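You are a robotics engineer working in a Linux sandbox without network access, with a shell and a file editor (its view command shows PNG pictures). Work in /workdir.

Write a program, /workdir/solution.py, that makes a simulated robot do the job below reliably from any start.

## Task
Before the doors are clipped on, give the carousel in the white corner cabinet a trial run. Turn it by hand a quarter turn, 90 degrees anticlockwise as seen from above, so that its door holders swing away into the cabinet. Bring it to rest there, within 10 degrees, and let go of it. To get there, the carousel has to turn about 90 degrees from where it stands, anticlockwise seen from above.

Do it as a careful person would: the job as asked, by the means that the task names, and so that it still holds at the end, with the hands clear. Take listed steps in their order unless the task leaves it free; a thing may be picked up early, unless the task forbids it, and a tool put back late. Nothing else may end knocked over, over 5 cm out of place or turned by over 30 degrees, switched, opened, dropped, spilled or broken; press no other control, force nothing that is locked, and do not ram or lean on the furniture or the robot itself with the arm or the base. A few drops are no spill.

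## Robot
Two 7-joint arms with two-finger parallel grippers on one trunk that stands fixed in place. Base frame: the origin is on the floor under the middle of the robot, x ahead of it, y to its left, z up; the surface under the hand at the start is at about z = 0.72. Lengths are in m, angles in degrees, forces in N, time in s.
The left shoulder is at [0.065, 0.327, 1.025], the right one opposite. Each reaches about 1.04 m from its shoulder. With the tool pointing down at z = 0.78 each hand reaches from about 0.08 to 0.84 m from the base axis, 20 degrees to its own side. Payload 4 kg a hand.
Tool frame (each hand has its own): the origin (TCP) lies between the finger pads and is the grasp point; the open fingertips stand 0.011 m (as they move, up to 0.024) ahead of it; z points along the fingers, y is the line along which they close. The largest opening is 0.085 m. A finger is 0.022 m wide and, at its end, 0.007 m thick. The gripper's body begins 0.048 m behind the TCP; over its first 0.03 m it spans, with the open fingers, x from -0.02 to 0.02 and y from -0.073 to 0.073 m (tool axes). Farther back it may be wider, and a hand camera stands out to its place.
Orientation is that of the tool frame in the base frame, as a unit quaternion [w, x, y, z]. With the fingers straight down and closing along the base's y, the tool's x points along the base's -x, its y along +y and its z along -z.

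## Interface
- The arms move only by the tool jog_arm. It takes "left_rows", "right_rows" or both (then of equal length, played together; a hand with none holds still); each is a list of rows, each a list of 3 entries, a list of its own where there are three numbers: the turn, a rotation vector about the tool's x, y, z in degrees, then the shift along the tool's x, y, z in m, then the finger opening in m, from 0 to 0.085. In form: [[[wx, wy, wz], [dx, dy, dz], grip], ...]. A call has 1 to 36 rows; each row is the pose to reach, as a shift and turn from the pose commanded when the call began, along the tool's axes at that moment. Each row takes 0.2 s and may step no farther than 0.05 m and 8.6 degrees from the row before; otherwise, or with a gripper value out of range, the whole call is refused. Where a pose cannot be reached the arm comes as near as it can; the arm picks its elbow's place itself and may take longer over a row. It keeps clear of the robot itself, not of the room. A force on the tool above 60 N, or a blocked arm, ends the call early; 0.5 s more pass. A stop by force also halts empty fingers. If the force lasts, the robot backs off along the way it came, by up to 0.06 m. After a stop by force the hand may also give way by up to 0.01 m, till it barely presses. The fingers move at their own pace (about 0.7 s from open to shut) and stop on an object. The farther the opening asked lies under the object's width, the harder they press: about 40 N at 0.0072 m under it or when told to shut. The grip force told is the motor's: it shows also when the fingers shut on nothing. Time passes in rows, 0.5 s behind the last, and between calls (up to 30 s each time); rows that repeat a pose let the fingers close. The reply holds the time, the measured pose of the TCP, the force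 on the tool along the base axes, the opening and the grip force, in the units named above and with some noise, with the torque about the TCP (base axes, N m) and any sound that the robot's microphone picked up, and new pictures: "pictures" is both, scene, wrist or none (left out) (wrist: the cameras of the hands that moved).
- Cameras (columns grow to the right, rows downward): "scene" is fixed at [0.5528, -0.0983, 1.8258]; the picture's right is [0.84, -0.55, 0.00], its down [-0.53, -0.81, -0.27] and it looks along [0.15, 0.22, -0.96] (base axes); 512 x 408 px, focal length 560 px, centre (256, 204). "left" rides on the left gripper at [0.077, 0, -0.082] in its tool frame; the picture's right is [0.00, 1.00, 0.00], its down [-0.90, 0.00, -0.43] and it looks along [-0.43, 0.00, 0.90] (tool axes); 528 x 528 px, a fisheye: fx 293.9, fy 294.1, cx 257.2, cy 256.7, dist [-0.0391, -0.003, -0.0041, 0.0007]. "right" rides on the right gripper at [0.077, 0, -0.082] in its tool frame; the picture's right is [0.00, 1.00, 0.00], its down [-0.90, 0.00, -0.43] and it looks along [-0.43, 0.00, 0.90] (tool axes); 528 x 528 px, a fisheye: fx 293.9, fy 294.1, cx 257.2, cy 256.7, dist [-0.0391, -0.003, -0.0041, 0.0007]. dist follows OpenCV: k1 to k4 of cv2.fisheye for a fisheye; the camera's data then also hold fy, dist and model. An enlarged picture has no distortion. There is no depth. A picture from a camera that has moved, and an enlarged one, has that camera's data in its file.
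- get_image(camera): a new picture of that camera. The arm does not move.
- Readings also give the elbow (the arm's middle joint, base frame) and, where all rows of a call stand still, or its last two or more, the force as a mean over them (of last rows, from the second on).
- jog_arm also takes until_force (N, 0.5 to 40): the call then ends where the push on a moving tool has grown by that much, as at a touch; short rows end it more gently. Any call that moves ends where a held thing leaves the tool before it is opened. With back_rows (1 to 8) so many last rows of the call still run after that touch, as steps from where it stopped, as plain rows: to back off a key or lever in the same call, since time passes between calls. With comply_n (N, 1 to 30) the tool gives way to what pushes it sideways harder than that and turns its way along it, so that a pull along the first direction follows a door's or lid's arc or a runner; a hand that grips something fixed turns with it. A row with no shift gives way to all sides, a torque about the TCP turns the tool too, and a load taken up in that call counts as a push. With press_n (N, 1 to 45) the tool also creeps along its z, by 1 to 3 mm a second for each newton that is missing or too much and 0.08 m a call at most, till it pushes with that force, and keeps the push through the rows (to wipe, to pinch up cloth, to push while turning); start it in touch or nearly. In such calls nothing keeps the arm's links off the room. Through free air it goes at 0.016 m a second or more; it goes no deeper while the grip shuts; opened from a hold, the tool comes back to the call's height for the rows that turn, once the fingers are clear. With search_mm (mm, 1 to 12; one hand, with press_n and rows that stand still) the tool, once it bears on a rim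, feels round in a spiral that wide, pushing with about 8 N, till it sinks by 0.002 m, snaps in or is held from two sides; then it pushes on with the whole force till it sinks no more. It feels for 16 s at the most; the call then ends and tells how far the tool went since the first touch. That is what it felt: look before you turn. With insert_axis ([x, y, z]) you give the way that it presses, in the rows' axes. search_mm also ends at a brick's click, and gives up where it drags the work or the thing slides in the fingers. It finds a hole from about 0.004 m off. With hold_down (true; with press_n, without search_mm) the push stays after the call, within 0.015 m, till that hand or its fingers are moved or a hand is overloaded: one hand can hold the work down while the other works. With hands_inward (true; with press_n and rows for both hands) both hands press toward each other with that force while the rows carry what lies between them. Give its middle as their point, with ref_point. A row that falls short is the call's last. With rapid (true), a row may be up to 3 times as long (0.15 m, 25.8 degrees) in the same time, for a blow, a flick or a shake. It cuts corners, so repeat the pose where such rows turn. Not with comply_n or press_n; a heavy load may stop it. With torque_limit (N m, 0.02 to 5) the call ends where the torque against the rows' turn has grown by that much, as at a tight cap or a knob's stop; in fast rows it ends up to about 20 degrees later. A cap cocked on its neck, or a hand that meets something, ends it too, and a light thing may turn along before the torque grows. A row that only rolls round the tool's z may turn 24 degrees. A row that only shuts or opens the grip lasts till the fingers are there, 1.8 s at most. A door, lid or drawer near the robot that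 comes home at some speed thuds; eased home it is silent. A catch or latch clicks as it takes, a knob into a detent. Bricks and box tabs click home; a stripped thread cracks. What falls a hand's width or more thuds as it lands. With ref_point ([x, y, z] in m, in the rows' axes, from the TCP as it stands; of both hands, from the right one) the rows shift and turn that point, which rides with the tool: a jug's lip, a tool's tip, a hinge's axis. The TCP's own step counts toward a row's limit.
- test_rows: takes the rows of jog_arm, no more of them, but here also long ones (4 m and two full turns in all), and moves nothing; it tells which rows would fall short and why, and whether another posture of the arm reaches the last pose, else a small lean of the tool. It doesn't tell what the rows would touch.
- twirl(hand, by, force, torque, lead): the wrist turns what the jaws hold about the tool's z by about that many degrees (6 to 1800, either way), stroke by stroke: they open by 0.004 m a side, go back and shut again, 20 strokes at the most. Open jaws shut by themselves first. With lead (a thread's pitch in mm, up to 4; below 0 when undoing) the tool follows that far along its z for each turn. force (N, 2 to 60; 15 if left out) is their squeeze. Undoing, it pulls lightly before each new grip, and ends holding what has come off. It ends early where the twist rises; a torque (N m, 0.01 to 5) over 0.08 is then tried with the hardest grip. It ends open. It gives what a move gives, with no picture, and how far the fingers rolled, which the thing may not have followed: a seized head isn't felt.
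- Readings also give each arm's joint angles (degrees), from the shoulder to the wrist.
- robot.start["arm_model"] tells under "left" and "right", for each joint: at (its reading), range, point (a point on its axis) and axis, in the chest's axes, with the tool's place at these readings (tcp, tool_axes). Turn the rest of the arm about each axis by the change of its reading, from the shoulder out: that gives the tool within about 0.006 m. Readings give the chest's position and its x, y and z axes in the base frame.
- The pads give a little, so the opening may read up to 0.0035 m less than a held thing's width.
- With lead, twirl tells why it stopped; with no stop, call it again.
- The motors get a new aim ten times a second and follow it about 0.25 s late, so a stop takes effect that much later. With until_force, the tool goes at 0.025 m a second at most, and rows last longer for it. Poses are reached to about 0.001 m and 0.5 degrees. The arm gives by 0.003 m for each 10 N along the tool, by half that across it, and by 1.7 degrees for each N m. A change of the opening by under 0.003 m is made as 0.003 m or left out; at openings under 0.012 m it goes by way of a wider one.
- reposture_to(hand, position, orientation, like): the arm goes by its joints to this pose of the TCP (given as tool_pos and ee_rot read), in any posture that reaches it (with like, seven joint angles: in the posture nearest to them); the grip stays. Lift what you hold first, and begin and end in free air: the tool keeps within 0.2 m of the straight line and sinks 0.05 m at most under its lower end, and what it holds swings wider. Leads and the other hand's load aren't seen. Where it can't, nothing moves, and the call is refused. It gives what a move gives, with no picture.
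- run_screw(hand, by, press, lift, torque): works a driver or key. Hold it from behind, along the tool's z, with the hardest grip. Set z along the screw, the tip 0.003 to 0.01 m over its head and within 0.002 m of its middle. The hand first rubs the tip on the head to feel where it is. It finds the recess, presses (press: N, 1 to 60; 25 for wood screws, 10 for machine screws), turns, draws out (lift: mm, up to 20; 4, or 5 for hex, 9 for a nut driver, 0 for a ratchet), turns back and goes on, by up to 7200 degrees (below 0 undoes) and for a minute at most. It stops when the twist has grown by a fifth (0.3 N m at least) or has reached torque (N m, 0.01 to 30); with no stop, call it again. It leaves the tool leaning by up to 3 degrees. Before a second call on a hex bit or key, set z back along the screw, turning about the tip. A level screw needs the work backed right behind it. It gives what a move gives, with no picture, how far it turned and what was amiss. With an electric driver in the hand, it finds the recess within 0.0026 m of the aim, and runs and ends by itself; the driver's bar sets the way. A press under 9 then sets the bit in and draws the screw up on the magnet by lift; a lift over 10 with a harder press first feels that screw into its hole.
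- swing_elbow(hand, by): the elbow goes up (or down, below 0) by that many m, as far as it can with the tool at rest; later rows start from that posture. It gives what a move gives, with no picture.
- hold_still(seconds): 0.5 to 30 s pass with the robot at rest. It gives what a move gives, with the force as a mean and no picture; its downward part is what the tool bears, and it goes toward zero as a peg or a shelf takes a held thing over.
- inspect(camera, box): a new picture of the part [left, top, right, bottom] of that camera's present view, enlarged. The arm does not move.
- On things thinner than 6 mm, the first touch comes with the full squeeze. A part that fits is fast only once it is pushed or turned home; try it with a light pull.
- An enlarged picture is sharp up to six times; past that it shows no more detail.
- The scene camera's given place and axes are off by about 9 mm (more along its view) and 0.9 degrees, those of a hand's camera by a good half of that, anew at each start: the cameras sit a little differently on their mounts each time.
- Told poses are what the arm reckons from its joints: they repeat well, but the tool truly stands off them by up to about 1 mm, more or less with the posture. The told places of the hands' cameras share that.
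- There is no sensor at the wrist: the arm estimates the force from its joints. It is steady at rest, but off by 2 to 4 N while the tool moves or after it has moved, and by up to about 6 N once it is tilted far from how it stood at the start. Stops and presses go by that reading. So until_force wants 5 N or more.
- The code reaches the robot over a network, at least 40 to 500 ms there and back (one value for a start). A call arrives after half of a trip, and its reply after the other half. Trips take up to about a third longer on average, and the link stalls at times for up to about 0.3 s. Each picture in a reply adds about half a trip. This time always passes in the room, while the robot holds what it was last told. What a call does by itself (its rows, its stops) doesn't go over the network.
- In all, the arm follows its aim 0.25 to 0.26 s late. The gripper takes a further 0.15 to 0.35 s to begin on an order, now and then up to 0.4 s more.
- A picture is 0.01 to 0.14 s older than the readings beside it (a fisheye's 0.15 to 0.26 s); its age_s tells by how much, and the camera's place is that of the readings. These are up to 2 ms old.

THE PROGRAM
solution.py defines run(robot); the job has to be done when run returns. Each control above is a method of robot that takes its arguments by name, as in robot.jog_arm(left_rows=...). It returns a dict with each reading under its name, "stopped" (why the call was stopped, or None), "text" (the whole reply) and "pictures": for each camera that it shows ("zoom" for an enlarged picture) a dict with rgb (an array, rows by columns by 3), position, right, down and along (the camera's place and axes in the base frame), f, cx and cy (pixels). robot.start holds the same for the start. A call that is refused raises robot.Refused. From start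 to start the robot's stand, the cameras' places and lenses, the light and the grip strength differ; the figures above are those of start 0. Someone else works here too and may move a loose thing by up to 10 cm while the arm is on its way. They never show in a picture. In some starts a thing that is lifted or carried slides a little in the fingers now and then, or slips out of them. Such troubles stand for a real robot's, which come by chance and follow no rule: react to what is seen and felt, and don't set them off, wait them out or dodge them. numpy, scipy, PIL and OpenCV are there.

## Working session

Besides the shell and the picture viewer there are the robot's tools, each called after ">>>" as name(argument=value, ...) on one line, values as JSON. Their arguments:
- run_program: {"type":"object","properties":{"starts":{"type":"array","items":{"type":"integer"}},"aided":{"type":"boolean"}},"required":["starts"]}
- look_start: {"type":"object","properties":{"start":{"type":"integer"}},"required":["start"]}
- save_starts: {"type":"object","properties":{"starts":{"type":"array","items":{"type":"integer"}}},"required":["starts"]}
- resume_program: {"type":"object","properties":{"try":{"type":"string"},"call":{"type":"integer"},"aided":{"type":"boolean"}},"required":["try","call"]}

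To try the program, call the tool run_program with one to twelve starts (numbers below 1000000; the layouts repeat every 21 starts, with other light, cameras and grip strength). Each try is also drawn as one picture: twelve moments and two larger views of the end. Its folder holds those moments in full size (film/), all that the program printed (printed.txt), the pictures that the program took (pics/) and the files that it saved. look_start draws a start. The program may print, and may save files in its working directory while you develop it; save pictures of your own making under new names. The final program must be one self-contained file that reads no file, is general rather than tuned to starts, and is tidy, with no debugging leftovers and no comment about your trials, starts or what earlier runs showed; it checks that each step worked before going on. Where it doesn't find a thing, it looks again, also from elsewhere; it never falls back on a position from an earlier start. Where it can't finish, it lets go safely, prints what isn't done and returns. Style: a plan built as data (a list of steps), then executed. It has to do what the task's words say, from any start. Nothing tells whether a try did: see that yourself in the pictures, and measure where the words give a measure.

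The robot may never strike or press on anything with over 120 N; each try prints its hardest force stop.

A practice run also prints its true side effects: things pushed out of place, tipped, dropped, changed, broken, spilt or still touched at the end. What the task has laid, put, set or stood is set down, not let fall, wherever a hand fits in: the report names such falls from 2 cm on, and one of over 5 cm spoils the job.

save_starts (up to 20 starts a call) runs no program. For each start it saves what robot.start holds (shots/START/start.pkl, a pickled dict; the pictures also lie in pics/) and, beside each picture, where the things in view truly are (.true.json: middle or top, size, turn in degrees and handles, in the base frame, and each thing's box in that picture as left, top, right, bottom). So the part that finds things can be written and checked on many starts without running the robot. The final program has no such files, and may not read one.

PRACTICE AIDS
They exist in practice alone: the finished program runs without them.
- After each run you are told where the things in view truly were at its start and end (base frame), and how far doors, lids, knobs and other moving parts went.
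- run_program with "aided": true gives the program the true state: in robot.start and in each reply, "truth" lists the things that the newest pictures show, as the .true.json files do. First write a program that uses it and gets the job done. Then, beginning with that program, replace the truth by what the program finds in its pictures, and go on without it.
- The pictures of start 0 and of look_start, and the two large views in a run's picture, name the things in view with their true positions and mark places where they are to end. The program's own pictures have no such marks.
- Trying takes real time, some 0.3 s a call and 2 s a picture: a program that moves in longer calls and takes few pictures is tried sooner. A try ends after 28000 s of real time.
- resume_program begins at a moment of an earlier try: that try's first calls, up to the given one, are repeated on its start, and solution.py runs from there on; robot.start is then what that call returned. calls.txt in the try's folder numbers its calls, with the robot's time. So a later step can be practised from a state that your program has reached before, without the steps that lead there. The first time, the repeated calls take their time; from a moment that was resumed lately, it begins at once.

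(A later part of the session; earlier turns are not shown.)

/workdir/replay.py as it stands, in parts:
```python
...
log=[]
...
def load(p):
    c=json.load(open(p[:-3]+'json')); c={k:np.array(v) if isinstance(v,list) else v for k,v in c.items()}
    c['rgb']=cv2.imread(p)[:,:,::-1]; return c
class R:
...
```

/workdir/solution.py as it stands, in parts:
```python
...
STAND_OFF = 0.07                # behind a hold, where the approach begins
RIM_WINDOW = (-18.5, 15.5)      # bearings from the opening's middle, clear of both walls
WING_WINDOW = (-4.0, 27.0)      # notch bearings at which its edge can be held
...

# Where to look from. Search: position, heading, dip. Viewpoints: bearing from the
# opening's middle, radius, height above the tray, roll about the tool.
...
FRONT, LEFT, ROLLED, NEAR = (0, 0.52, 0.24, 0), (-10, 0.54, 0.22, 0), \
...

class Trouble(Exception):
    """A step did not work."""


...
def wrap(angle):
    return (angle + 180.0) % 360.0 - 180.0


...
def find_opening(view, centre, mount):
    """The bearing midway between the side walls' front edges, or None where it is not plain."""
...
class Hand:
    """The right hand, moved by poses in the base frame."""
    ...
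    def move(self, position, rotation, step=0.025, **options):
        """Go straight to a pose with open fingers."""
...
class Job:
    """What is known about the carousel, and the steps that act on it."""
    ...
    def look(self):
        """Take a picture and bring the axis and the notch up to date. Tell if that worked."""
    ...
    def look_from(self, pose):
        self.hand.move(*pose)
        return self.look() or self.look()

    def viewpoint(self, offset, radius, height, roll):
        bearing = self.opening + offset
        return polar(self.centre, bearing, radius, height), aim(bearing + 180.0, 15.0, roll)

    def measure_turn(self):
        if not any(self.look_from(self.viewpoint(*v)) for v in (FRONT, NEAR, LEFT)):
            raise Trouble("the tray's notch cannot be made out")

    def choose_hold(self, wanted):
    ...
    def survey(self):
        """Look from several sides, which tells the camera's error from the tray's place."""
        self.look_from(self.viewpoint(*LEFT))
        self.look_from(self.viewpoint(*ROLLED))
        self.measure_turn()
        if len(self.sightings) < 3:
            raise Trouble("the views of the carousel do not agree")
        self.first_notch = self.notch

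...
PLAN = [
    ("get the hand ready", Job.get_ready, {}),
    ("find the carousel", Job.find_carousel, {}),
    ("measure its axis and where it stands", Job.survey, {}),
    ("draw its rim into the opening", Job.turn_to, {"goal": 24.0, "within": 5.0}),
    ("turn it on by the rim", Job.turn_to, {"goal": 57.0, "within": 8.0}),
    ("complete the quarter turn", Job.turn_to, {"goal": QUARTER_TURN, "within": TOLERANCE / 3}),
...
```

View /workdir/runs/007_start100/film.png

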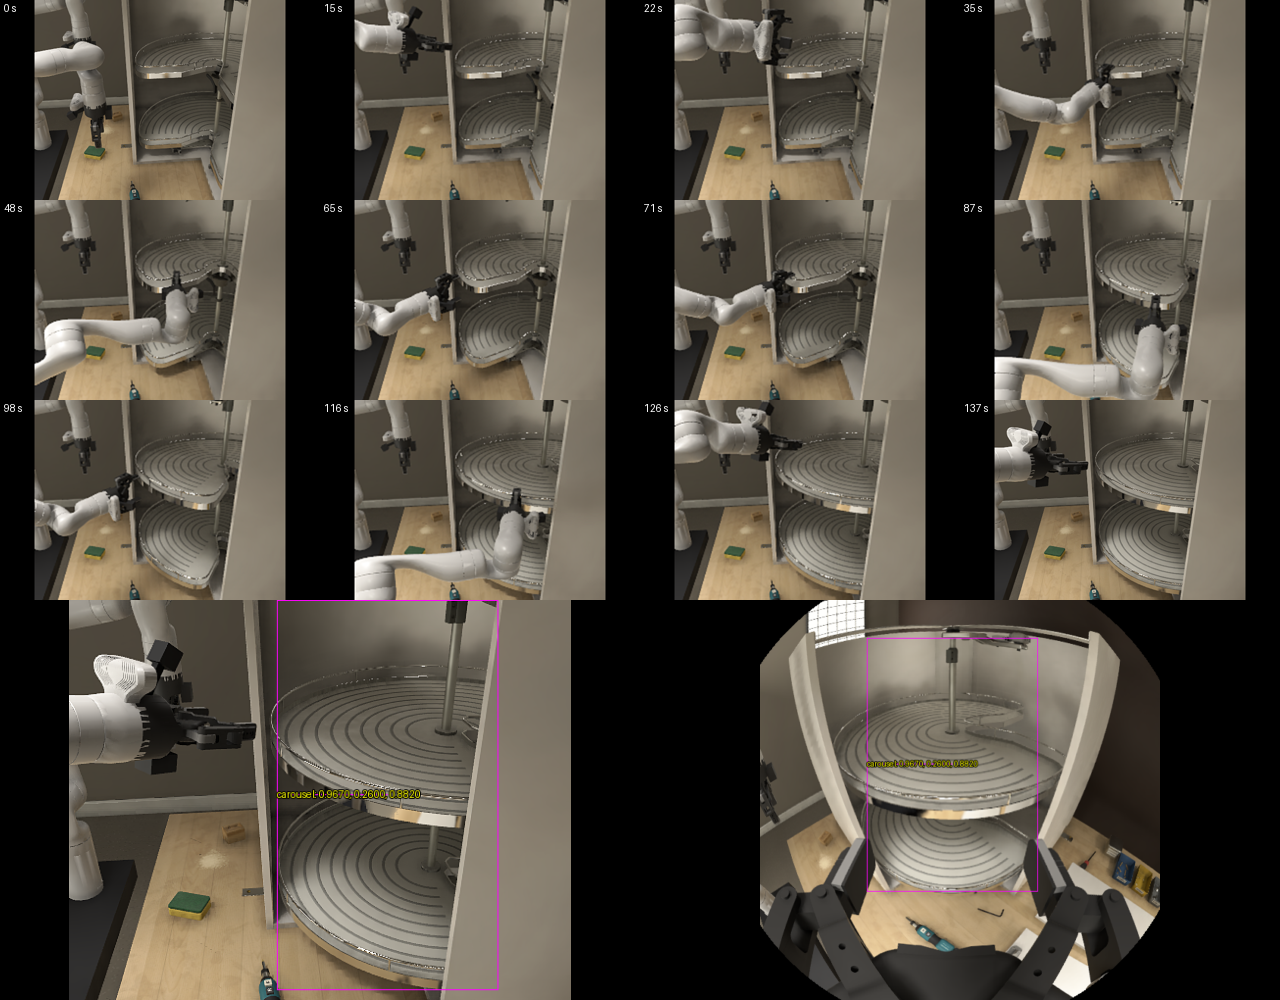

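```bash
cd /workdir; python3 replay.py runs/007_*; cat runs/007_start100/calls.txt | tr '\n' ';'; cp solution.py v1.py
```

```text
runs/007_start100  open 225.5 (0.88, 0.29) centre [0.9899 0.2397 1.2003] 0.0 24.0 57.2 90.0 90.0 min [5.22e+02 8.40e-01 4.00e-01]
runs/007_start101  open 224.8 (0.86, 0.4) centre [0.991  0.1891 1.2001] -0.2 23.8 56.8 89.8 89.8 min [5.47e+02 8.50e-01 3.80e-01]
runs/007_start102  open 225.3 (0.88, 0.45) centre [0.9884 0.1871 1.2002] 0.0 24.0 56.5 89.8 89.8 min [5.56e+02 8.30e-01 5.00e-01]
runs/007_start103  open 225.0 (0.8, 0.44) centre [0.9923 0.1915 1.1993] -0.2 24.2 56.8 90.0 89.8 min [5.4e+02 8.3e-01 4.3e-01]
runs/007_start105  open 225.0 (0.84, 0.36) centre [0.9929 0.1441 1.1995] 0.0 24.0 57.2 90.5 90.5 min [5.8e+02 8.5e-01 4.3e-01]
runs/007_start108  open 225.4 (0.79, 0.36) centre [0.9912 0.1406 1.2006] -0.2 24.2 56.8 89.8 89.8 min [5.81e+02 8.30e-01 4.40e-01]
1 5.5 s jog_arm;2 9.8 s jog_arm;3 10.4 s get_image;4 15.0 s jog_arm;5 15.5 s get_image;6 21.6 s jog_arm;7 22.0 s get_image;8 27.9 s jog_arm;9 28.4 s get_image;10 34.5 s jog_arm;11 38.8 s jog_arm;12 41.1 s jog_arm;13 48.2 s jog_arm;14 50.4 s jog_arm;15 53.1 s jog_arm;16 57.9 s jog_arm;17 58.3 s get_image;18 64.5 s jog_arm;19 68.7 s jog_arm;20 70.9 s jog_arm;21 81.8 s jog_arm;22 84.1 s jog_arm;23 86.9 s jog_arm;24 91.6 s jog_arm;25 92.1 s get_image;26 98.2 s jog_arm;27 102.4 s jog_arm;28 104.9 s jog_arm;29 115.8 s jog_arm;30 118.2 s jog_arm;31 120.9 s jog_arm;32 125.7 s jog_arm;33 126.1 s get_image;34 130.3 s hold_still;35 132.2 s jog_arm;36 132.6 s get_image;37 136.4 s jog_arm;
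```

```bash
cd /workdir; python3 - <<'E'
s=open('solution.py').read()
def rep(a,b,n=1):
    global s
    assert s.count(a)==n,(a,s.count(a)); s=s.replace(a,b)
rep("RIM_WINDOW = (-18.5, 15.5) ","RIM_WINDOW = (-19.0, 13.5) ")
a=s.index("# Where to look from."); b=s.index("class Trouble")
s=s[:a]+'''# Poses near the robot to search from: position, heading, dip.
READY_POSITION = (0.40, -0.26, 1.20)
SEARCH_POSES = (((0.48, -0.26, 1.42), 45, 15), ((0.46, -0.18, 1.46), 30, 20),
                ((0.48, -0.34, 1.46), 55, 20), ((0.46, -0.26, 1.36), 40, 10))

# Viewpoints at the cabinet, each with its stand-ins: bearing from the opening's middle,
# radius, height above the tray, roll about the tool.
FRONT_VIEWS = ((0, 0.52, 0.24, 0), (4, 0.50, 0.20, 0), (-6, 0.54, 0.26, 0))
SIDE_VIEWS = ((-10, 0.54, 0.22, 0), (8, 0.54, 0.22, 0))
ROLLED_VIEWS = ((2, 0.54, 0.26, 90), (-4, 0.56, 0.28, 90))
PARKED = (0, 0.66, 0.22, 0)


'''+s[b:]
rep('''    def measure_turn(self):
        if not any(self.look_from(self.viewpoint(*v)) for v in (FRONT, NEAR, LEFT)):
            raise Trouble("the tray's notch cannot be made out")
''','''    def measure(self, viewpoints=FRONT_VIEWS):
        if not any(self.look_from(self.viewpoint(*v)) for v in viewpoints):
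            raise Trouble("the tray and its notch cannot be made out")
''')
rep('''        self.look_from(self.viewpoint(*LEFT))
        self.look_from(self.viewpoint(*ROLLED))
        self.measure_turn()
        if len(self.sightings) < 3:
            raise Trouble("the views of the carousel do not agree")
''','''        for viewpoints in (SIDE_VIEWS, ROLLED_VIEWS, FRONT_VIEWS):
            self.measure(viewpoints)
''')
rep("self.measure_turn()","self.measure()",2)
rep('"goal": 24.0','"goal": 26.0'); rep('"goal": 57.0','"goal": 58.0')
open('solution.py','w').write(s); open('v2.py','w').write(s)
E
python3 - <<'E'
import glob,numpy as np,cv2,warnings
from replay import *
rng=np.random.default_rng(0)
# pictures with no tray
P=sorted(glob.glob('runs/007_start100/pics/*_right.png'))
base=load(P[1])
for name,im in [('black',np.zeros((528,528,3),np.uint8)),('noise',rng.integers(0,255,(528,528,3),dtype=np.uint8))]+[(f'bench{s}{c}',load(f'shots/{s}/pics/000_{c}.png')['rgb']) for s in (0,3) for c in ('left','right')]:
    r=R(); j=S.Job(r); r.g=dict(base,rgb=im); log.clear(); print(name,j.look(),log)
# degraded pictures
for name,f in dict(dark=lambda a:a*0.3+rng.normal(0,3,a.shape),bright=lambda a:a*1.9,blur=lambda a:cv2.GaussianBlur(a,(0,0),1.2)+rng.normal(0,3,a.shape),grain=lambda a:a+rng.normal(0,12,a.shape),flat=lambda a:a*0.5+70).items():
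    r=R(); j=S.Job(r); out=[]
    for i,p in enumerate(P[1:]):
        c=load(p); c['rgb']=np.clip(f(c['rgb'].astype(np.float32)),0,255).astype(np.uint8); r.g=c; log.clear(); ok=j.look()
        out.append((round(S.wrap(j.notch-225),1) if ok else 'FAIL',log[0],log[1][0] if len(log)>1 else None))
        if i==0 and ok: out.append(('open',S.find_opening(j.sightings[-1].view,j.centre,j.mount),log[-1]))
    print(name,j.centre,out)
E
```

```text
black False [(0, 0)]
noise False [(193, 0.38)]
bench0left False [(39, 0.12)]
bench0right False [(50, 0.14)]
bench3left False [(35, 0.14)]
bench3right False [(32, 0.16)]
dark [0.99042335 0.24008417 1.20029432] [(0.5, (504, 0.8), 0.38), ('open', -134.4786703821594, (0.78, 0.24)), (-0.2, (672, 0.86), 0.49), (-0.2, (605, 0.83), 0.46), (0.0, (714, 0.87), 0.5), (24.0, (704, 0.84), 0.48), (57.2, (687, 0.86), 0.37), (90.2, (687, 0.89), 0.32), (90.2, (675, 0.88), 0.32)]
bright [0.99049464 0.24046788 1.20012748] [(0.2, (524, 0.85), 0.48), ('open', -134.79003233847683, (0.36, 0.23)), (-0.2, (681, 0.89), 0.6), (-0.2, (628, 0.88), 0.6), (-0.2, (715, 0.88), 0.63), (24.0, (708, 0.86), 0.52), (57.0, (677, 0.91), 0.32), (90.0, (659, 0.93), 0.38), (90.0, (679, 0.93), 0.41)]
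blur [0.99045964 0.24041881 1.20011374] [(0.0, (371, 0.85), 0.26), ('open', -134.28291728764717, (0.73, 0.3)), (-0.2, (473, 0.87), 0.4), (-0.2, (418, 0.86), 0.39), (-0.2, (521, 0.89), 0.43), (23.8, (501, 0.85), 0.37), (57.0, (465, 0.87), 0.24), (90.0, (523, 0.93), 0.25), (90.0, (513, 0.94), 0.23)]
grain [0.99066015 0.24033632 1.20010516] [(0.5, (509, 0.77), 0.4), ('open', -134.39919911387608, (0.75, 0.34)), (0.0, (666, 0.81), 0.52), (0.2, (594, 0.78), 0.55), (0.0, (717, 0.84), 0.55), (23.8, (705, 0.81), 0.5), (57.2, (684, 0.83), 0.41), (90.0, (708, 0.84), 0.39), (90.0, (689, 0.83), 0.36)]
flat [0.99059069 0.24052232 1.200064  ] [(0.2, (395, 0.91), 0.19), ('open', -134.48920311790698, (0.72, 0.25)), (-0.2, (531, 0.94), 0.24), (-0.2, (475, 0.92), 0.24), (0.0, (580, 0.94), 0.25), (23.8, (560, 0.94), 0.24), (57.0, (546, 0.93), 0.2), (90.0, (569, 0.96), 0.18), (90.0, (559, 0.96), 0.18)]
```

```bash
cd /workdir; cp v2.py solution.py; cat >> solution.py <<'E'

_look=Job.look; _lf=Job.look_from; _th=Hand.take_hold; _sw=Hand.swing; _fo=Hand.follow
C=dict(lf=0,th=0,sw=0)
def lf(self,pose):
    C['lf']+=1
    if C['lf'] in (1,2,3,5,7,9,10,18,19):
        self.hand.move(*pose)
        j=Job(self.robot); ok=j.look()
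        print('blinded',C['lf'],ok,ok and j.centre.round(3),j.notch,ok and find_opening(j.sightings[-1].view,j.centre,j.mount),self.hand.reading['right_joint angles'])
        return False
    r=_lf(self,pose); print('look',C['lf'],r,self.centre.round(4),self.notch,self.opening); return r
def th(self,p,R):
    C['th']+=1
    if C['th']==1: p=p+[0,0,0.025]
    if C['th']==3: p=p+[0,0,0.025]
    if C['th']==4: p=p-R.apply([0,0,0.045])
    _th(self,p,R)
def sw(self,c,s):
    C['sw']+=1
    print('sweep',s)
    if C['sw']==2: s*=0.4
    if C.get('refuse'): self.robot.jog_arm(right_rows=[[[0,0,0],[0,0,0],1.0]])
    _sw(self,c,s)
def fo(self,poses,grip,**o):
    try: _fo(self,poses,grip,**o)
    finally:
        r=self.reading
        if o: print('  ',o,r['stopped'],r['right_tool_pos'],r['right_force'],r['right_grip_width'],r['right_joint angles'])
Job.look_from=lf; Hand.take_hold=th; Hand.swing=sw; Hand.follow=fo
PLAN.insert(6,("overshoot",Job.turn_to,{"goal":101,"within":2}))
PLAN.insert(8,("arm fault",lambda j:C.update(refuse=1),{}))
PLAN.insert(9,("refused turn",Job.turn_to,{"goal":101,"within":2}))
E
```

```text
(no output)
```

>>> run_program(starts=[24,28], aided=true)

```text
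start 24: the program ran to its end; ended at 333 s after 110 calls; force stops 0; side effects: none; picture: runs/008_start24/film.png
truly, at the start (base frame, m): carousel middle [1.01, 0.163, 0.882], turned to 0.0 degrees (shut 0.0, open 360.0); screwdriver forward button middle [0.554, -0.17, 0.763], slid to -0.0 (shut 0.0, open 0.003); screwdriver reverse button middle [0.557, -0.192, 0.763], slid to -0.0 (shut 0.0, open 0.003); screwdriver bit holder middle [0.547, -0.12, 0.741], turned to 0.0 degrees (shut 0.0, open 360.0); cordless screwdriver middle [0.56, -0.214, 0.741], turned 8.0 degrees; sponge middle [0.35, 0.14, 0.736]; screwdriver battery middle [0.571, -0.29, 0.741], turned 8.0 degrees
truly, at the end (base frame, m): carousel middle [0.967, 0.16, 0.882], turned to 89.6 degrees (shut 0.0, open 360.0); sponge middle [0.35, 0.14, 0.736]; tray clamp lever middle [0.956, 0.11, 1.104], turned to 0.0 degrees (shut 0.0, open 70.0); end bracket screw middle [0.502, 0.2, 0.724], slid to -0.0 (shut 0.0, open 0.021)
truly, parts that move: carousel turns from 0 (shut) to 360 (open) degrees: 0 at the start, -5.3 to 100.6 on the way, 89.6 at the end; screwdriver forward button slides from 0 (shut) to 3 (open) mm: -0 at the start, -0 to -0 on the way, -0 at the end; screwdriver reverse button slides from 0 (shut) to 3 (open) mm: -0 at the start, -0 to -0 on the way, -0 at the end; screwdriver bit holder turns from 0 (shut) to 360 (open) degrees: 0 at the start, 0 to 0 on the way, 0 at the end; upper left door holder turns from 0 (shut) to 19 (open) degrees: -0 at the start, -0 to 18 on the way, 18 at the end; upper right door holder turns from 0 (shut) to 19 (open) degrees: -0 at the start, -0 to 18 on the way, 18 at the end; tray clamp lever turns from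 0 (shut) to 70 (open) degrees: 0 at the start, 0 to 0 on the way, 0 at the end; upper carousel tray slides from 0 (shut) to 120 (open) mm: -0 at the start, -0 to -0 on the way, -0 at the end
comply_n': 5} None [0.6609, -0.0706, 1.2156] [1.9, -0.6, 6.3] 0.0576 [-14.6, 23.1, -26.5, 108.7, -126.5, 46.4, 59.5]
sweep 19.5
   {'until_force': 25.0} None [0.7501, -0.1675, 1.2157] [2.4, 1.0, 8.4] 0.0571 [-22.4, 44.4, -20.7, 68.6, -82.2, 69.0, 21.4]
look 17 True [0.991  0.1409 1.1984] 283.0 -134.71770249950532
The carousel stands at 58.0 degrees.
   {'until_force': 10.0} None [0.6389, -0.0316, 1.2143] [-0.1, 0.5, 4.2] 0.0852 [-5.5, 19.6, -28.4, 114.9, -153.4, 42.5, 79.1]
   {'comply_n': 5} None [0.6387, -0.0316, 1.2153] [2.9, -0.5, 8.9] 0.0576 [-5.7, 19.3, -28.5, 114.7, -153.0, 41.8, 78.7]
sweep 32.0
   {'until_force': 25.0} None [0.7837, -0.191, 1.2158] [0.9, -1.2, 11.0] 0.0571 [-21.8, 55.5, -23.0, 46.1, -72.3, 77.4, 8.7]
blinded 18 True [0.983 0.142 1.2  ] 315.25 -134.72349003291038 [-35.3, 10.5, -23.2, 66.1, -61.8, 65.0, 66.1]
blinded 19 True [0.982 0.142 1.2  ] 315.5 None [-33.4, 18.4, -23.9, 63.3, -60.9, 65.5, 71.6]
look 20 True [0.9907 0.1407 1.1985] 315.25 -134.71770249950532
The carousel stands at 90.2 degrees.
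   {'until_force': 10.0} None [0.6791, -0.0971, 1.2142] [1.2, 1.0, 2.7] 0.0852 [-21.8, 27.8, -29.7, 102.9, -113.3, 48.9, 51.6]
   {'comply_n': 5} None [0.6781, -0.0967, 1.2157] [2.6, -0.9, 6.1] 0.0576 [-21.8, 27.5, -29.7, 102.6, -112.4, 48.5, 50.6]
sweep 10.75
   {'until_force': 25.0} None [0.7277, -0.1502, 1.2159] [1.0, 2.9, 10.1] 0.0571 [-24.8, 38.8, -25.7, 81.0, -87.2, 60.7, 29.3]
look 21 True [0.9907 0.1407 1.1985] 325.75 -134.71770249950532
The carousel stands at 100.8 degrees.
look 22 True [0.9908 0.1407 1.1985] 325.75 -134.71770249950532
   {'until_force': 10.0} None [0.7277, -0.1499, 1.2148] [1.7, 0.5, 3.1] 0.0852 [-24.7, 39.0, -25.5, 81.4, -88.2, 61.0, 30.5]
   {'comply_n': 5} None [0.7271, -0.1498, 1.2156] [1.3, 0.3, 6.3] 0.0576 [-24.7, 38.9, -25.5, 81.4, -88.2, 61.0, 30.5]
sweep -10.75
   {'until_force': 25.0} None [0.6775, -0.0958, 1.2156] [0.9, -1.0, 9.6] 0.0571 [-21.1, 26.9, -29.1, 103.0, -113.1, 48.2, 50.7]
look 23 True [0.9908 0.1407 1.1985] 315.0 -134.71770249950532
The carousel stands at 90.0 degrees.
look 24 True [0.9908 0.1407 1.1985] 315.0 -134.71770249950532
   {'until_force': 10.0} None [0.6764, -0.0937, 1.214] [-0.1, -0.3, 4.6] 0.0852 [-20.5, 26.9, -28.6, 103.7, -114.7, 48.8, 52.3]
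   {'comply_n': 5} None [0.6755, -0.093, 1.2155] [0.2, -0.5, 6.3] 0.0576 [-20.3, 26.6, -28.6, 104.0, -115.4, 48.4, 52.6]
sweep 11.0
Could not refused turn: 1.0 is not a number from 0 to 0.085.
Not done: refused turn; take the hand away.

start 28: the program ran to its end; ended at 314 s after 110 calls; force stops 0; side effects: none; picture: runs/008_start28/film.png
truly, at the start (base frame, m): carousel middle [1.01, 0.263, 0.882], turned to 0.0 degrees (shut 0.0, open 360.0); screwdriver forward button middle [0.554, -0.07, 0.763], slid to -0.0 (shut 0.0, open 0.003); screwdriver reverse button middle [0.557, -0.091, 0.763], slid to -0.0 (shut 0.0, open 0.003); screwdriver bit holder middle [0.547, -0.02, 0.741], turned to 0.0 degrees (shut 0.0, open 360.0); cordless screwdriver middle [0.56, -0.114, 0.741], turned 8.0 degrees; screwdriver battery middle [0.571, -0.19, 0.741], turned 8.0 degrees; sponge middle [0.35, 0.24, 0.736]
truly, at the end (base frame, m): carousel middle [0.967, 0.26, 0.882], turned to 89.9 degrees (shut 0.0, open 360.0); tray clamp lever middle [0.956, 0.21, 1.104], turned to 0.0 degrees (shut 0.0, open 70.0); sponge middle [0.35, 0.24, 0.736]
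truly, parts that move: carousel turns from 0 (shut) to 360 (open) degrees: 0 at the start, -5.7 to 100.8 on the way, 89.9 at the end; screwdriver forward button slides from 0 (shut) to 3 (open) mm: -0 at the start, -0 to -0 on the way, -0 at the end; screwdriver reverse button slides from 0 (shut) to 3 (open) mm: -0 at the start, -0 to -0 on the way, -0 at the end; screwdriver bit holder turns from 0 (shut) to 360 (open) degrees: 0 at the start, 0 to 0 on the way, 0 at the end; upper left door holder turns from 0 (shut) to 19 (open) degrees: -0 at the start, -0 to 18 on the way, 18 at the end; upper right door holder turns from 0 (shut) to 19 (open) degrees: -0 at the start, -0 to 18 on the way, 18 at the end; tray clamp lever turns from 0 (shut) to 70 (open) degrees: 0 at the start, 0 to 0 on the way, 0 at the end; upper carousel tray slides from 0 (shut) to 120 (open) mm: -0 at the start, -0 to -0 on the way, -0 at the end
.6, 42.2, 69.0]
   {'comply_n': 5} None [0.6607, 0.0296, 1.2155] [0.2, 1.1, 2.7] 0.0575 [8.5, 23.7, -15.4, 105.4, -144.1, 41.3, 68.2]
sweep 19.25
   {'until_force': 25.0} None [0.7481, -0.0666, 1.2159] [-0.8, 2.6, 3.4] 0.0575 [-9.2, 41.1, -13.6, 73.6, -92.8, 62.5, 26.3]
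look 17 True [0.9902 0.2415 1.1986] 283.25 -134.66287381500734
The carousel stands at 58.2 degrees.
   {'until_force': 10.0} None [0.6403, 0.0639, 1.2147] [0.6, 2.6, 0.0] 0.0853 [15.6, 22.8, -18.7, 108.0, -169.0, 39.4, 88.7]
   {'comply_n': 5} None [0.6401, 0.0639, 1.2158] [1.3, 3.5, 3.1] 0.0575 [15.5, 22.5, -18.8, 107.8, -168.9, 38.4, 88.4]
sweep 31.75
   {'until_force': 25.0} None [0.7839, -0.0929, 1.2157] [-1.3, 4.2, 3.6] 0.0575 [-13.3, 52.4, -20.8, 52.3, -77.4, 69.0, 12.8]
blinded 18 True [0.991 0.246 1.198] 314.75 -135.10896871502382 [-16.7, 7.9, -18.3, 68.2, -55.5, 53.1, 58.4]
blinded 19 True [0.99  0.245 1.198] 314.75 None [-18.4, 14.9, -19.3, 67.6, -59.9, 54.6, 68.0]
look 20 True [0.9897 0.2411 1.1988] 314.75 -134.66287381500734
The carousel stands at 89.8 degrees.
   {'until_force': 10.0} None [0.6758, 0.0053, 1.2144] [0.5, 0.6, 0.6] 0.0853 [-3.1, 27.3, -23.2, 101.9, -129.9, 42.9, 60.9]
   {'comply_n': 5} None [0.6755, 0.0053, 1.2155] [0.6, 1.2, 4.1] 0.0575 [-3.1, 27.1, -23.2, 101.7, -129.5, 42.6, 60.5]
sweep 11.25
   {'until_force': 25.0} None [0.7274, -0.0514, 1.2157] [2.1, 3.2, 5.5] 0.0575 [-12.0, 37.2, -21.6, 82.9, -96.8, 53.9, 34.0]
look 21 True [0.9898 0.2411 1.1988] 326.0 -134.66287381500734
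The carousel stands at 101.0 degrees.
look 22 True [0.9898 0.2412 1.1988] 325.75 -134.66287381500734
   {'until_force': 10.0} None [0.7268, -0.0496, 1.2151] [1.0, 1.1, 1.1] 0.0853 [-11.9, 37.3, -21.8, 83.5, -97.9, 53.8, 35.0]
   {'comply_n': 5} None [0.7267, -0.0494, 1.2157] [1.2, 0.9, 0.9] 0.0575 [-11.9, 37.2, -21.8, 83.4, -97.7, 53.8, 34.9]
sweep -10.75
   {'until_force': 25.0} None [0.677, 0.0051, 1.2156] [3.4, 0.8, 0.8] 0.0575 [-3.4, 27.2, -23.1, 100.9, -127.3, 42.1, 58.3]
look 23 True [0.9898 0.2412 1.1988] 315.0 -134.66287381500734
The carousel stands at 90.0 degrees.
look 24 True [0.9898 0.2412 1.1988] 315.0 -134.66287381500734
   {'until_force': 10.0} None [0.6761, 0.0067, 1.215] [0.5, 1.6, 0.7] 0.0853 [-2.7, 27.2, -23.1, 101.8, -130.3, 42.5, 61.1]
   {'comply_n': 5} None [0.6756, 0.0067, 1.2156] [1.0, 2.1, 4.9] 0.0575 [-2.7, 27.0, -23.1, 101.7, -130.2, 42.1, 60.8]
sweep 11.0
Could not refused turn: 1.0 is not a number from 0 to 0.085.
Not done: refused turn; take the hand away.
```

```bash
cd /workdir; cp v2.py solution.py; cat runs/008_start24/printed.txt; echo; cat runs/008_start28/printed.txt
```

```text
blinded 1 True [0.983 0.145 1.203] 225.25 -134.5511768134607 [-21.3, -8.2, 10.4, 87.3, -70.9, 80.4, 75.9]
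blinded 2 True [0.984 0.146 1.201] 225.25 -134.75675902033487 [-27.1, -19.1, -13.1, 81.1, -50.2, 62.8, 42.3]
blinded 3 True [0.983 0.144 1.205] 225.25 -134.63879386545548 [-29.9, 8.7, 19.5, 58.5, -79.0, 109.0, 71.6]
look 4 True [0.9822 0.1433 1.1977] 226.5 None
blinded 5 True [0.983 0.144 1.199] 225.25 -134.64565931623505 [-20.4, -9.7, -12.9, 88.7, -61.6, 49.6, 61.0]
look 6 True [0.9885 0.1436 1.2   ] 225.0 -134.71770249950532
blinded 7 True [0.991 0.137 1.204] 224.75 None [-21.5, 12.4, 0.5, 58.5, -68.8, 76.2, -24.4]
look 8 True [0.9918 0.1417 1.1982] 225.0 -134.71770249950532
blinded 9 True [0.981 0.142 1.198] 225.25 -134.7918362218721 [-19.5, 9.1, -2.9, 66.5, -66.2, 67.8, 67.2]
blinded 10 True [0.982 0.141 1.199] 225.25 None [-20.6, 17.2, -3.8, 63.5, -69.2, 70.5, 74.0]
look 11 True [0.9912 0.1412 1.1983] 225.0 -134.71770249950532
   {'until_force': 10.0} None [0.6895, 0.0688, 1.2394] [-1.3, -4.0, 3.2] 0.0857 [2.3, 31.7, -21.8, 87.9, -114.0, 40.1, 44.3]
   {'comply_n': 5} None [0.6903, 0.0678, 1.242] [0.6, -2.6, 6.0] 0.006 [2.2, 31.8, -21.8, 87.5, -113.2, 40.3, 43.6]
   {'comply_n': 5} None [0.6903, 0.0678, 1.242] [0.8, -2.6, 6.2] 0.006 [2.2, 31.7, -21.8, 87.5, -113.2, 40.2, 43.5]
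A stroke ended early: the fingers did not close on the rim.
look 12 True [0.9912 0.1412 1.1983] 225.0 -134.71770249950532
The carousel stands at 0.0 degrees.
   {'until_force': 10.0} None [0.6912, 0.0694, 1.2144] [1.4, 0.3, 5.3] 0.0847 [2.6, 33.8, -21.6, 90.2, -118.5, 42.3, 50.7]
   {'comply_n': 5} None [0.6909, 0.0697, 1.2155] [2.1, -0.7, 6.1] 0.0576 [2.7, 33.4, -21.5, 89.9, -117.4, 41.5, 49.6]
sweep 26.0
   {'until_force': 25.0} None [0.7519, -0.0542, 1.216] [0.6, 2.1, 12.2] 0.0571 [-7.6, 57.2, -15.6, 40.8, -77.2, 81.5, 6.8]
look 13 True [0.9911 0.1411 1.1984] 251.0 -134.71770249950532
The carousel stands at 26.0 degrees.
   {'until_force': 10.0} stopped in row 7 (right hand): the force on the tool changed by as much as was asked; the commanded pose now lies on the row's line, as far along as the tool got [0.6181, -0.0492, 1.2396] [-1.6, -3.6, 2.8] 0.0857 [-5.6, 13.0, -24.1, 116.2, -145.9, 40.5, 68.8]
A stroke ended early: the hand was stopped (stopped in row 7 (right hand): the force on the tool changed by as much as was asked; the commanded pose now lies on the row's line, as far along as the tool got).
look 14 True [0.9911 0.1411 1.1984] 250.75 -134.71770249950532
The carousel stands at 25.8 degrees.
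   {'until_force': 10.0} None [0.6047, -0.0603, 1.2152] [1.4, -0.3, 2.0] 0.0852 [-6.9, 14.0, -24.5, 121.6, -148.8, 46.5, 73.8]
   {'comply_n': 5} None [0.6045, -0.0603, 1.2154] [1.3, -0.4, 2.0] 0.0 [-6.9, 14.0, -24.5, 121.6, -148.8, 46.5, 73.8]
   {'comply_n': 5} None [0.6045, -0.0603, 1.2154] [1.3, -0.4, 1.8] 0.0 [-6.9, 14.0, -24.5, 121.6, -148.8, 46.5, 73.8]
A stroke ended early: the fingers did not close on the rim.
look 15 True [0.9911 0.141  1.1984] 251.0 -134.71770249950532
The carousel stands at 26.0 degrees.
   {'until_force': 10.0} None [0.6396, -0.0327, 1.2147] [-0.3, -0.2, 2.8] 0.0852 [-1.9, 18.9, -23.6, 115.1, -152.8, 43.5, 77.3]
   {'comply_n': 5} None [0.6392, -0.0324, 1.2152] [1.5, 0.4, 4.0] 0.0581 [-1.9, 18.8, -23.6, 115.0, -152.9, 43.3, 77.3]
sweep 32.0
   {'until_force': 25.0} None [0.6864, -0.1055, 1.2156] [0.2, 0.6, 6.8] 0.0571 [-19.5, 28.1, -24.2, 99.6, -108.0, 51.9, 45.4]
look 16 True [0.991  0.141  1.1984] 263.5 -134.71770249950532
The carousel stands at 38.5 degrees.
   {'until_force': 10.0} None [0.6615, -0.0708, 1.2142] [0.9, -1.3, 2.4] 0.0852 [-14.5, 23.3, -26.4, 109.0, -127.2, 46.7, 60.2]
   {'comply_n': 5} None [0.6609, -0.0706, 1.2156] [1.9, -0.6, 6.3] 0.0576 [-14.6, 23.1, -26.5, 108.7, -126.5, 46.4, 59.5]
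sweep 19.5
   {'until_force': 25.0} None [0.7501, -0.1675, 1.2157] [2.4, 1.0, 8.4] 0.0571 [-22.4, 44.4, -20.7, 68.6, -82.2, 69.0, 21.4]
look 17 True [0.991  0.1409 1.1984] 283.0 -134.71770249950532
The carousel stands at 58.0 degrees.
   {'until_force': 10.0} None [0.6389, -0.0316, 1.2143] [-0.1, 0.5, 4.2] 0.0852 [-5.5, 19.6, -28.4, 114.9, -153.4, 42.5, 79.1]
   {'comply_n': 5} None [0.6387, -0.0316, 1.2153] [2.9, -0.5, 8.9] 0.0576 [-5.7, 19.3, -28.5, 114.7, -153.0, 41.8, 78.7]
sweep 32.0
   {'until_force': 25.0} None [0.7837, -0.191, 1.2158] [0.9, -1.2, 11.0] 0.0571 [-21.8, 55.5, -23.0, 46.1, -72.3, 77.4, 8.7]
blinded 18 True [0.983 0.142 1.2  ] 315.25 -134.72349003291038 [-35.3, 10.5, -23.2, 66.1, -61.8, 65.0, 66.1]
blinded 19 True [0.982 0.142 1.2  ] 315.5 None [-33.4, 18.4, -23.9, 63.3, -60.9, 65.5, 71.6]
look 20 True [0.9907 0.1407 1.1985] 315.25 -134.71770249950532
The carousel stands at 90.2 degrees.
   {'until_force': 10.0} None [0.6791, -0.0971, 1.2142] [1.2, 1.0, 2.7] 0.0852 [-21.8, 27.8, -29.7, 102.9, -113.3, 48.9, 51.6]
   {'comply_n': 5} None [0.6781, -0.0967, 1.2157] [2.6, -0.9, 6.1] 0.0576 [-21.8, 27.5, -29.7, 102.6, -112.4, 48.5, 50.6]
sweep 10.75
   {'until_force': 25.0} None [0.7277, -0.1502, 1.2159] [1.0, 2.9, 10.1] 0.0571 [-24.8, 38.8, -25.7, 81.0, -87.2, 60.7, 29.3]
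look 21 True [0.9907 0.1407 1.1985] 325.75 -134.71770249950532
The carousel stands at 100.8 degrees.
look 22 True [0.9908 0.1407 1.1985] 325.75 -134.71770249950532
   {'until_force': 10.0} None [0.7277, -0.1499, 1.2148] [1.7, 0.5, 3.1] 0.0852 [-24.7, 39.0, -25.5, 81.4, -88.2, 61.0, 30.5]
   {'comply_n': 5} None [0.7271, -0.1498, 1.2156] [1.3, 0.3, 6.3] 0.0576 [-24.7, 38.9, -25.5, 81.4, -88.2, 61.0, 30.5]
sweep -10.75
   {'until_force': 25.0} None [0.6775, -0.0958, 1.2156] [0.9, -1.0, 9.6] 0.0571 [-21.1, 26.9, -29.1, 103.0, -113.1, 48.2, 50.7]
look 23 True [0.9908 0.1407 1.1985] 315.0 -134.71770249950532
The carousel stands at 90.0 degrees.
look 24 True [0.9908 0.1407 1.1985] 315.0 -134.71770249950532
   {'until_force': 10.0} None [0.6764, -0.0937, 1.214] [-0.1, -0.3, 4.6] 0.0852 [-20.5, 26.9, -28.6, 103.7, -114.7, 48.8, 52.3]
   {'comply_n': 5} None [0.6755, -0.093, 1.2155] [0.2, -0.5, 6.3] 0.0576 [-20.3, 26.6, -28.6, 104.0, -115.4, 48.4, 52.6]
sweep 11.0
Could not refused turn: 1.0 is not a number from 0 to 0.085.
Not done: refused turn; take the hand away.

blinded 1 True [0.99  0.247 1.195] 225.25 -134.63478358518603 [23.4, -13.1, 42.3, 88.0, -59.9, 69.8, 70.7]
blinded 2 True [0.992 0.246 1.196] 225.0 -134.82774953768634 [7.1, -18.6, 2.8, 82.1, -30.2, 52.6, 29.6]
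blinded 3 True [0.989 0.246 1.195] 225.0 -134.52624010262122 [-4.1, 11.7, 57.3, 58.5, -90.0, 117.1, 71.6]
look 4 True [0.9896 0.247  1.1913] 227.0 None
blinded 5 True [0.992 0.246 1.197] 225.25 -134.7363935727185 [7.0, -6.5, -11.1, 87.5, -37.0, 29.3, 36.9]
look 6 True [0.9925 0.2446 1.1978] 225.25 -134.66287381500734
blinded 7 True [0.99  0.248 1.201] 225.5 None [1.3, 9.0, 10.7, 63.2, -64.8, 64.3, -28.5]
look 8 True [0.9926 0.244  1.1974] 225.25 -134.66287381500734
blinded 9 True [0.991 0.246 1.197] 225.25 -135.11206105361012 [3.8, 7.0, 6.4, 69.3, -61.1, 55.4, 60.9]
blinded 10 True [0.99  0.245 1.196] 225.25 None [-0.3, 13.8, 6.0, 68.0, -68.3, 59.3, 70.8]
look 11 True [0.9907 0.2423 1.1983] 225.0 -134.66287381500734
   {'until_force': 10.0} None [0.6903, 0.1688, 1.2399] [-2.4, -1.9, 0.1] 0.0857 [21.3, 34.9, -9.1, 79.9, -122.8, 35.5, 44.6]
   {'comply_n': 5} None [0.6911, 0.1673, 1.2418] [-0.6, 0.2, 0.6] 0.0061 [21.1, 34.8, -9.2, 79.8, -122.6, 35.6, 44.3]
   {'comply_n': 5} None [0.6911, 0.1673, 1.2418] [-0.7, 0.3, 0.6] 0.0061 [21.1, 34.8, -9.2, 79.8, -122.6, 35.6, 44.3]
A stroke ended early: the fingers did not close on the rim.
look 12 True [0.9907 0.2423 1.1984] 225.0 -134.66287381500734
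The carousel stands at 0.0 degrees.
   {'until_force': 10.0} None [0.6903, 0.1704, 1.2141] [2.5, 1.5, 0.6] 0.0853 [20.5, 36.8, -10.9, 82.3, -127.7, 37.3, 51.4]
   {'comply_n': 5} None [0.69, 0.1701, 1.2155] [3.4, 2.1, 3.4] 0.0575 [20.5, 36.7, -10.8, 82.3, -127.9, 37.4, 51.8]
sweep 26.0
   {'until_force': 25.0} None [0.7512, 0.0454, 1.216] [1.2, 3.0, 3.2] 0.0575 [3.5, 57.1, -7.5, 40.0, -84.9, 76.0, 6.9]
look 13 True [0.9905 0.2419 1.1985] 251.0 -134.66287381500734
The carousel stands at 26.0 degrees.
   {'until_force': 10.0} stopped in row 6 (right hand): the force on the tool changed by as much as was asked; the commanded pose now lies on the row's line, as far along as the tool got [0.6172, 0.0522, 1.2393] [0.4, 1.2, -0.7] 0.0853 [20.8, 16.7, -11.6, 110.3, -167.1, 36.6, 82.5]
A stroke ended early: the hand was stopped (stopped in row 6 (right hand): the force on the tool changed by as much as was asked; the commanded pose now lies on the row's line, as far along as the tool got).
look 14 True [0.9904 0.2418 1.1985] 251.0 -134.66287381500734
The carousel stands at 26.0 degrees.
   {'until_force': 10.0} None [0.604, 0.0393, 1.215] [1.5, 1.2, 1.1] 0.0853 [20.5, 17.0, -11.4, 115.9, -168.7, 42.6, 85.1]
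   {'comply_n': 5} None [0.6039, 0.0392, 1.2152] [1.4, 1.3, 1.1] 0.0 [20.5, 17.0, -11.4, 115.9, -168.7, 42.6, 85.1]
   {'comply_n': 5} None [0.6039, 0.0392, 1.2152] [1.7, 1.3, 1.2] 0.0 [20.5, 17.0, -11.4, 115.9, -168.7, 42.6, 85.1]
A stroke ended early: the fingers did not close on the rim.
look 15 True [0.9903 0.2417 1.1985] 251.0 -134.66287381500734
The carousel stands at 26.0 degrees.
   {'until_force': 10.0} None [0.6395, 0.0683, 1.2147] [0.7, 1.4, 0.1] 0.0853 [24.2, 22.0, -8.5, 108.2, -168.9, 40.2, 84.5]
   {'comply_n': 5} None [0.6391, 0.0681, 1.2156] [2.2, 1.6, 2.6] 0.0575 [24.2, 21.7, -8.6, 107.9, -168.7, 39.2, 84.3]
sweep 32.0
   {'until_force': 25.0} None [0.6852, -0.0046, 1.2155] [0.6, 4.2, 3.4] 0.0575 [0.9, 27.4, -13.6, 98.9, -122.0, 47.5, 50.9]
look 16 True [0.9903 0.2417 1.1985] 263.75 -134.66287381500734
The carousel stands at 38.8 degrees.
   {'until_force': 10.0} None [0.6605, 0.0299, 1.2146] [0.9, 0.7, -0.2] 0.0853 [8.5, 24.0, -15.3, 105.7, -144.6, 42.2, 69.0]
   {'comply_n': 5} None [0.6607, 0.0296, 1.2155] [0.2, 1.1, 2.7] 0.0575 [8.5, 23.7, -15.4, 105.4, -144.1, 41.3, 68.2]
sweep 19.25
   {'until_force': 25.0} None [0.7481, -0.0666, 1.2159] [-0.8, 2.6, 3.4] 0.0575 [-9.2, 41.1, -13.6, 73.6, -92.8, 62.5, 26.3]
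look 17 True [0.9902 0.2415 1.1986] 283.25 -134.66287381500734
The carousel stands at 58.2 degrees.
   {'until_force': 10.0} None [0.6403, 0.0639, 1.2147] [0.6, 2.6, 0.0] 0.0853 [15.6, 22.8, -18.7, 108.0, -169.0, 39.4, 88.7]
   {'comply_n': 5} None [0.6401, 0.0639, 1.2158] [1.3, 3.5, 3.1] 0.0575 [15.5, 22.5, -18.8, 107.8, -168.9, 38.4, 88.4]
sweep 31.75
   {'until_force': 25.0} None [0.7839, -0.0929, 1.2157] [-1.3, 4.2, 3.6] 0.0575 [-13.3, 52.4, -20.8, 52.3, -77.4, 69.0, 12.8]
blinded 18 True [0.991 0.246 1.198] 314.75 -135.10896871502382 [-16.7, 7.9, -18.3, 68.2, -55.5, 53.1, 58.4]
blinded 19 True [0.99  0.245 1.198] 314.75 None [-18.4, 14.9, -19.3, 67.6, -59.9, 54.6, 68.0]
look 20 True [0.9897 0.2411 1.1988] 314.75 -134.66287381500734
The carousel stands at 89.8 degrees.
   {'until_force': 10.0} None [0.6758, 0.0053, 1.2144] [0.5, 0.6, 0.6] 0.0853 [-3.1, 27.3, -23.2, 101.9, -129.9, 42.9, 60.9]
   {'comply_n': 5} None [0.6755, 0.0053, 1.2155] [0.6, 1.2, 4.1] 0.0575 [-3.1, 27.1, -23.2, 101.7, -129.5, 42.6, 60.5]
sweep 11.25
   {'until_force': 25.0} None [0.7274, -0.0514, 1.2157] [2.1, 3.2, 5.5] 0.0575 [-12.0, 37.2, -21.6, 82.9, -96.8, 53.9, 34.0]
look 21 True [0.9898 0.2411 1.1988] 326.0 -134.66287381500734
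The carousel stands at 101.0 degrees.
look 22 True [0.9898 0.2412 1.1988] 325.75 -134.66287381500734
   {'until_force': 10.0} None [0.7268, -0.0496, 1.2151] [1.0, 1.1, 1.1] 0.0853 [-11.9, 37.3, -21.8, 83.5, -97.9, 53.8, 35.0]
   {'comply_n': 5} None [0.7267, -0.0494, 1.2157] [1.2, 0.9, 0.9] 0.0575 [-11.9, 37.2, -21.8, 83.4, -97.7, 53.8, 34.9]
sweep -10.75
   {'until_force': 25.0} None [0.677, 0.0051, 1.2156] [3.4, 0.8, 0.8] 0.0575 [-3.4, 27.2, -23.1, 100.9, -127.3, 42.1, 58.3]
look 23 True [0.9898 0.2412 1.1988] 315.0 -134.66287381500734
The carousel stands at 90.0 degrees.
look 24 True [0.9898 0.2412 1.1988] 315.0 -134.66287381500734
   {'until_force': 10.0} None [0.6761, 0.0067, 1.215] [0.5, 1.6, 0.7] 0.0853 [-2.7, 27.2, -23.1, 101.8, -130.3, 42.5, 61.1]
   {'comply_n': 5} None [0.6756, 0.0067, 1.2156] [1.0, 2.1, 4.9] 0.0575 [-2.7, 27.0, -23.1, 101.7, -130.2, 42.1, 60.8]
sweep 11.0
Could not refused turn: 1.0 is not a number from 0 to 0.085.
Not done: refused turn; take the hand away.
```

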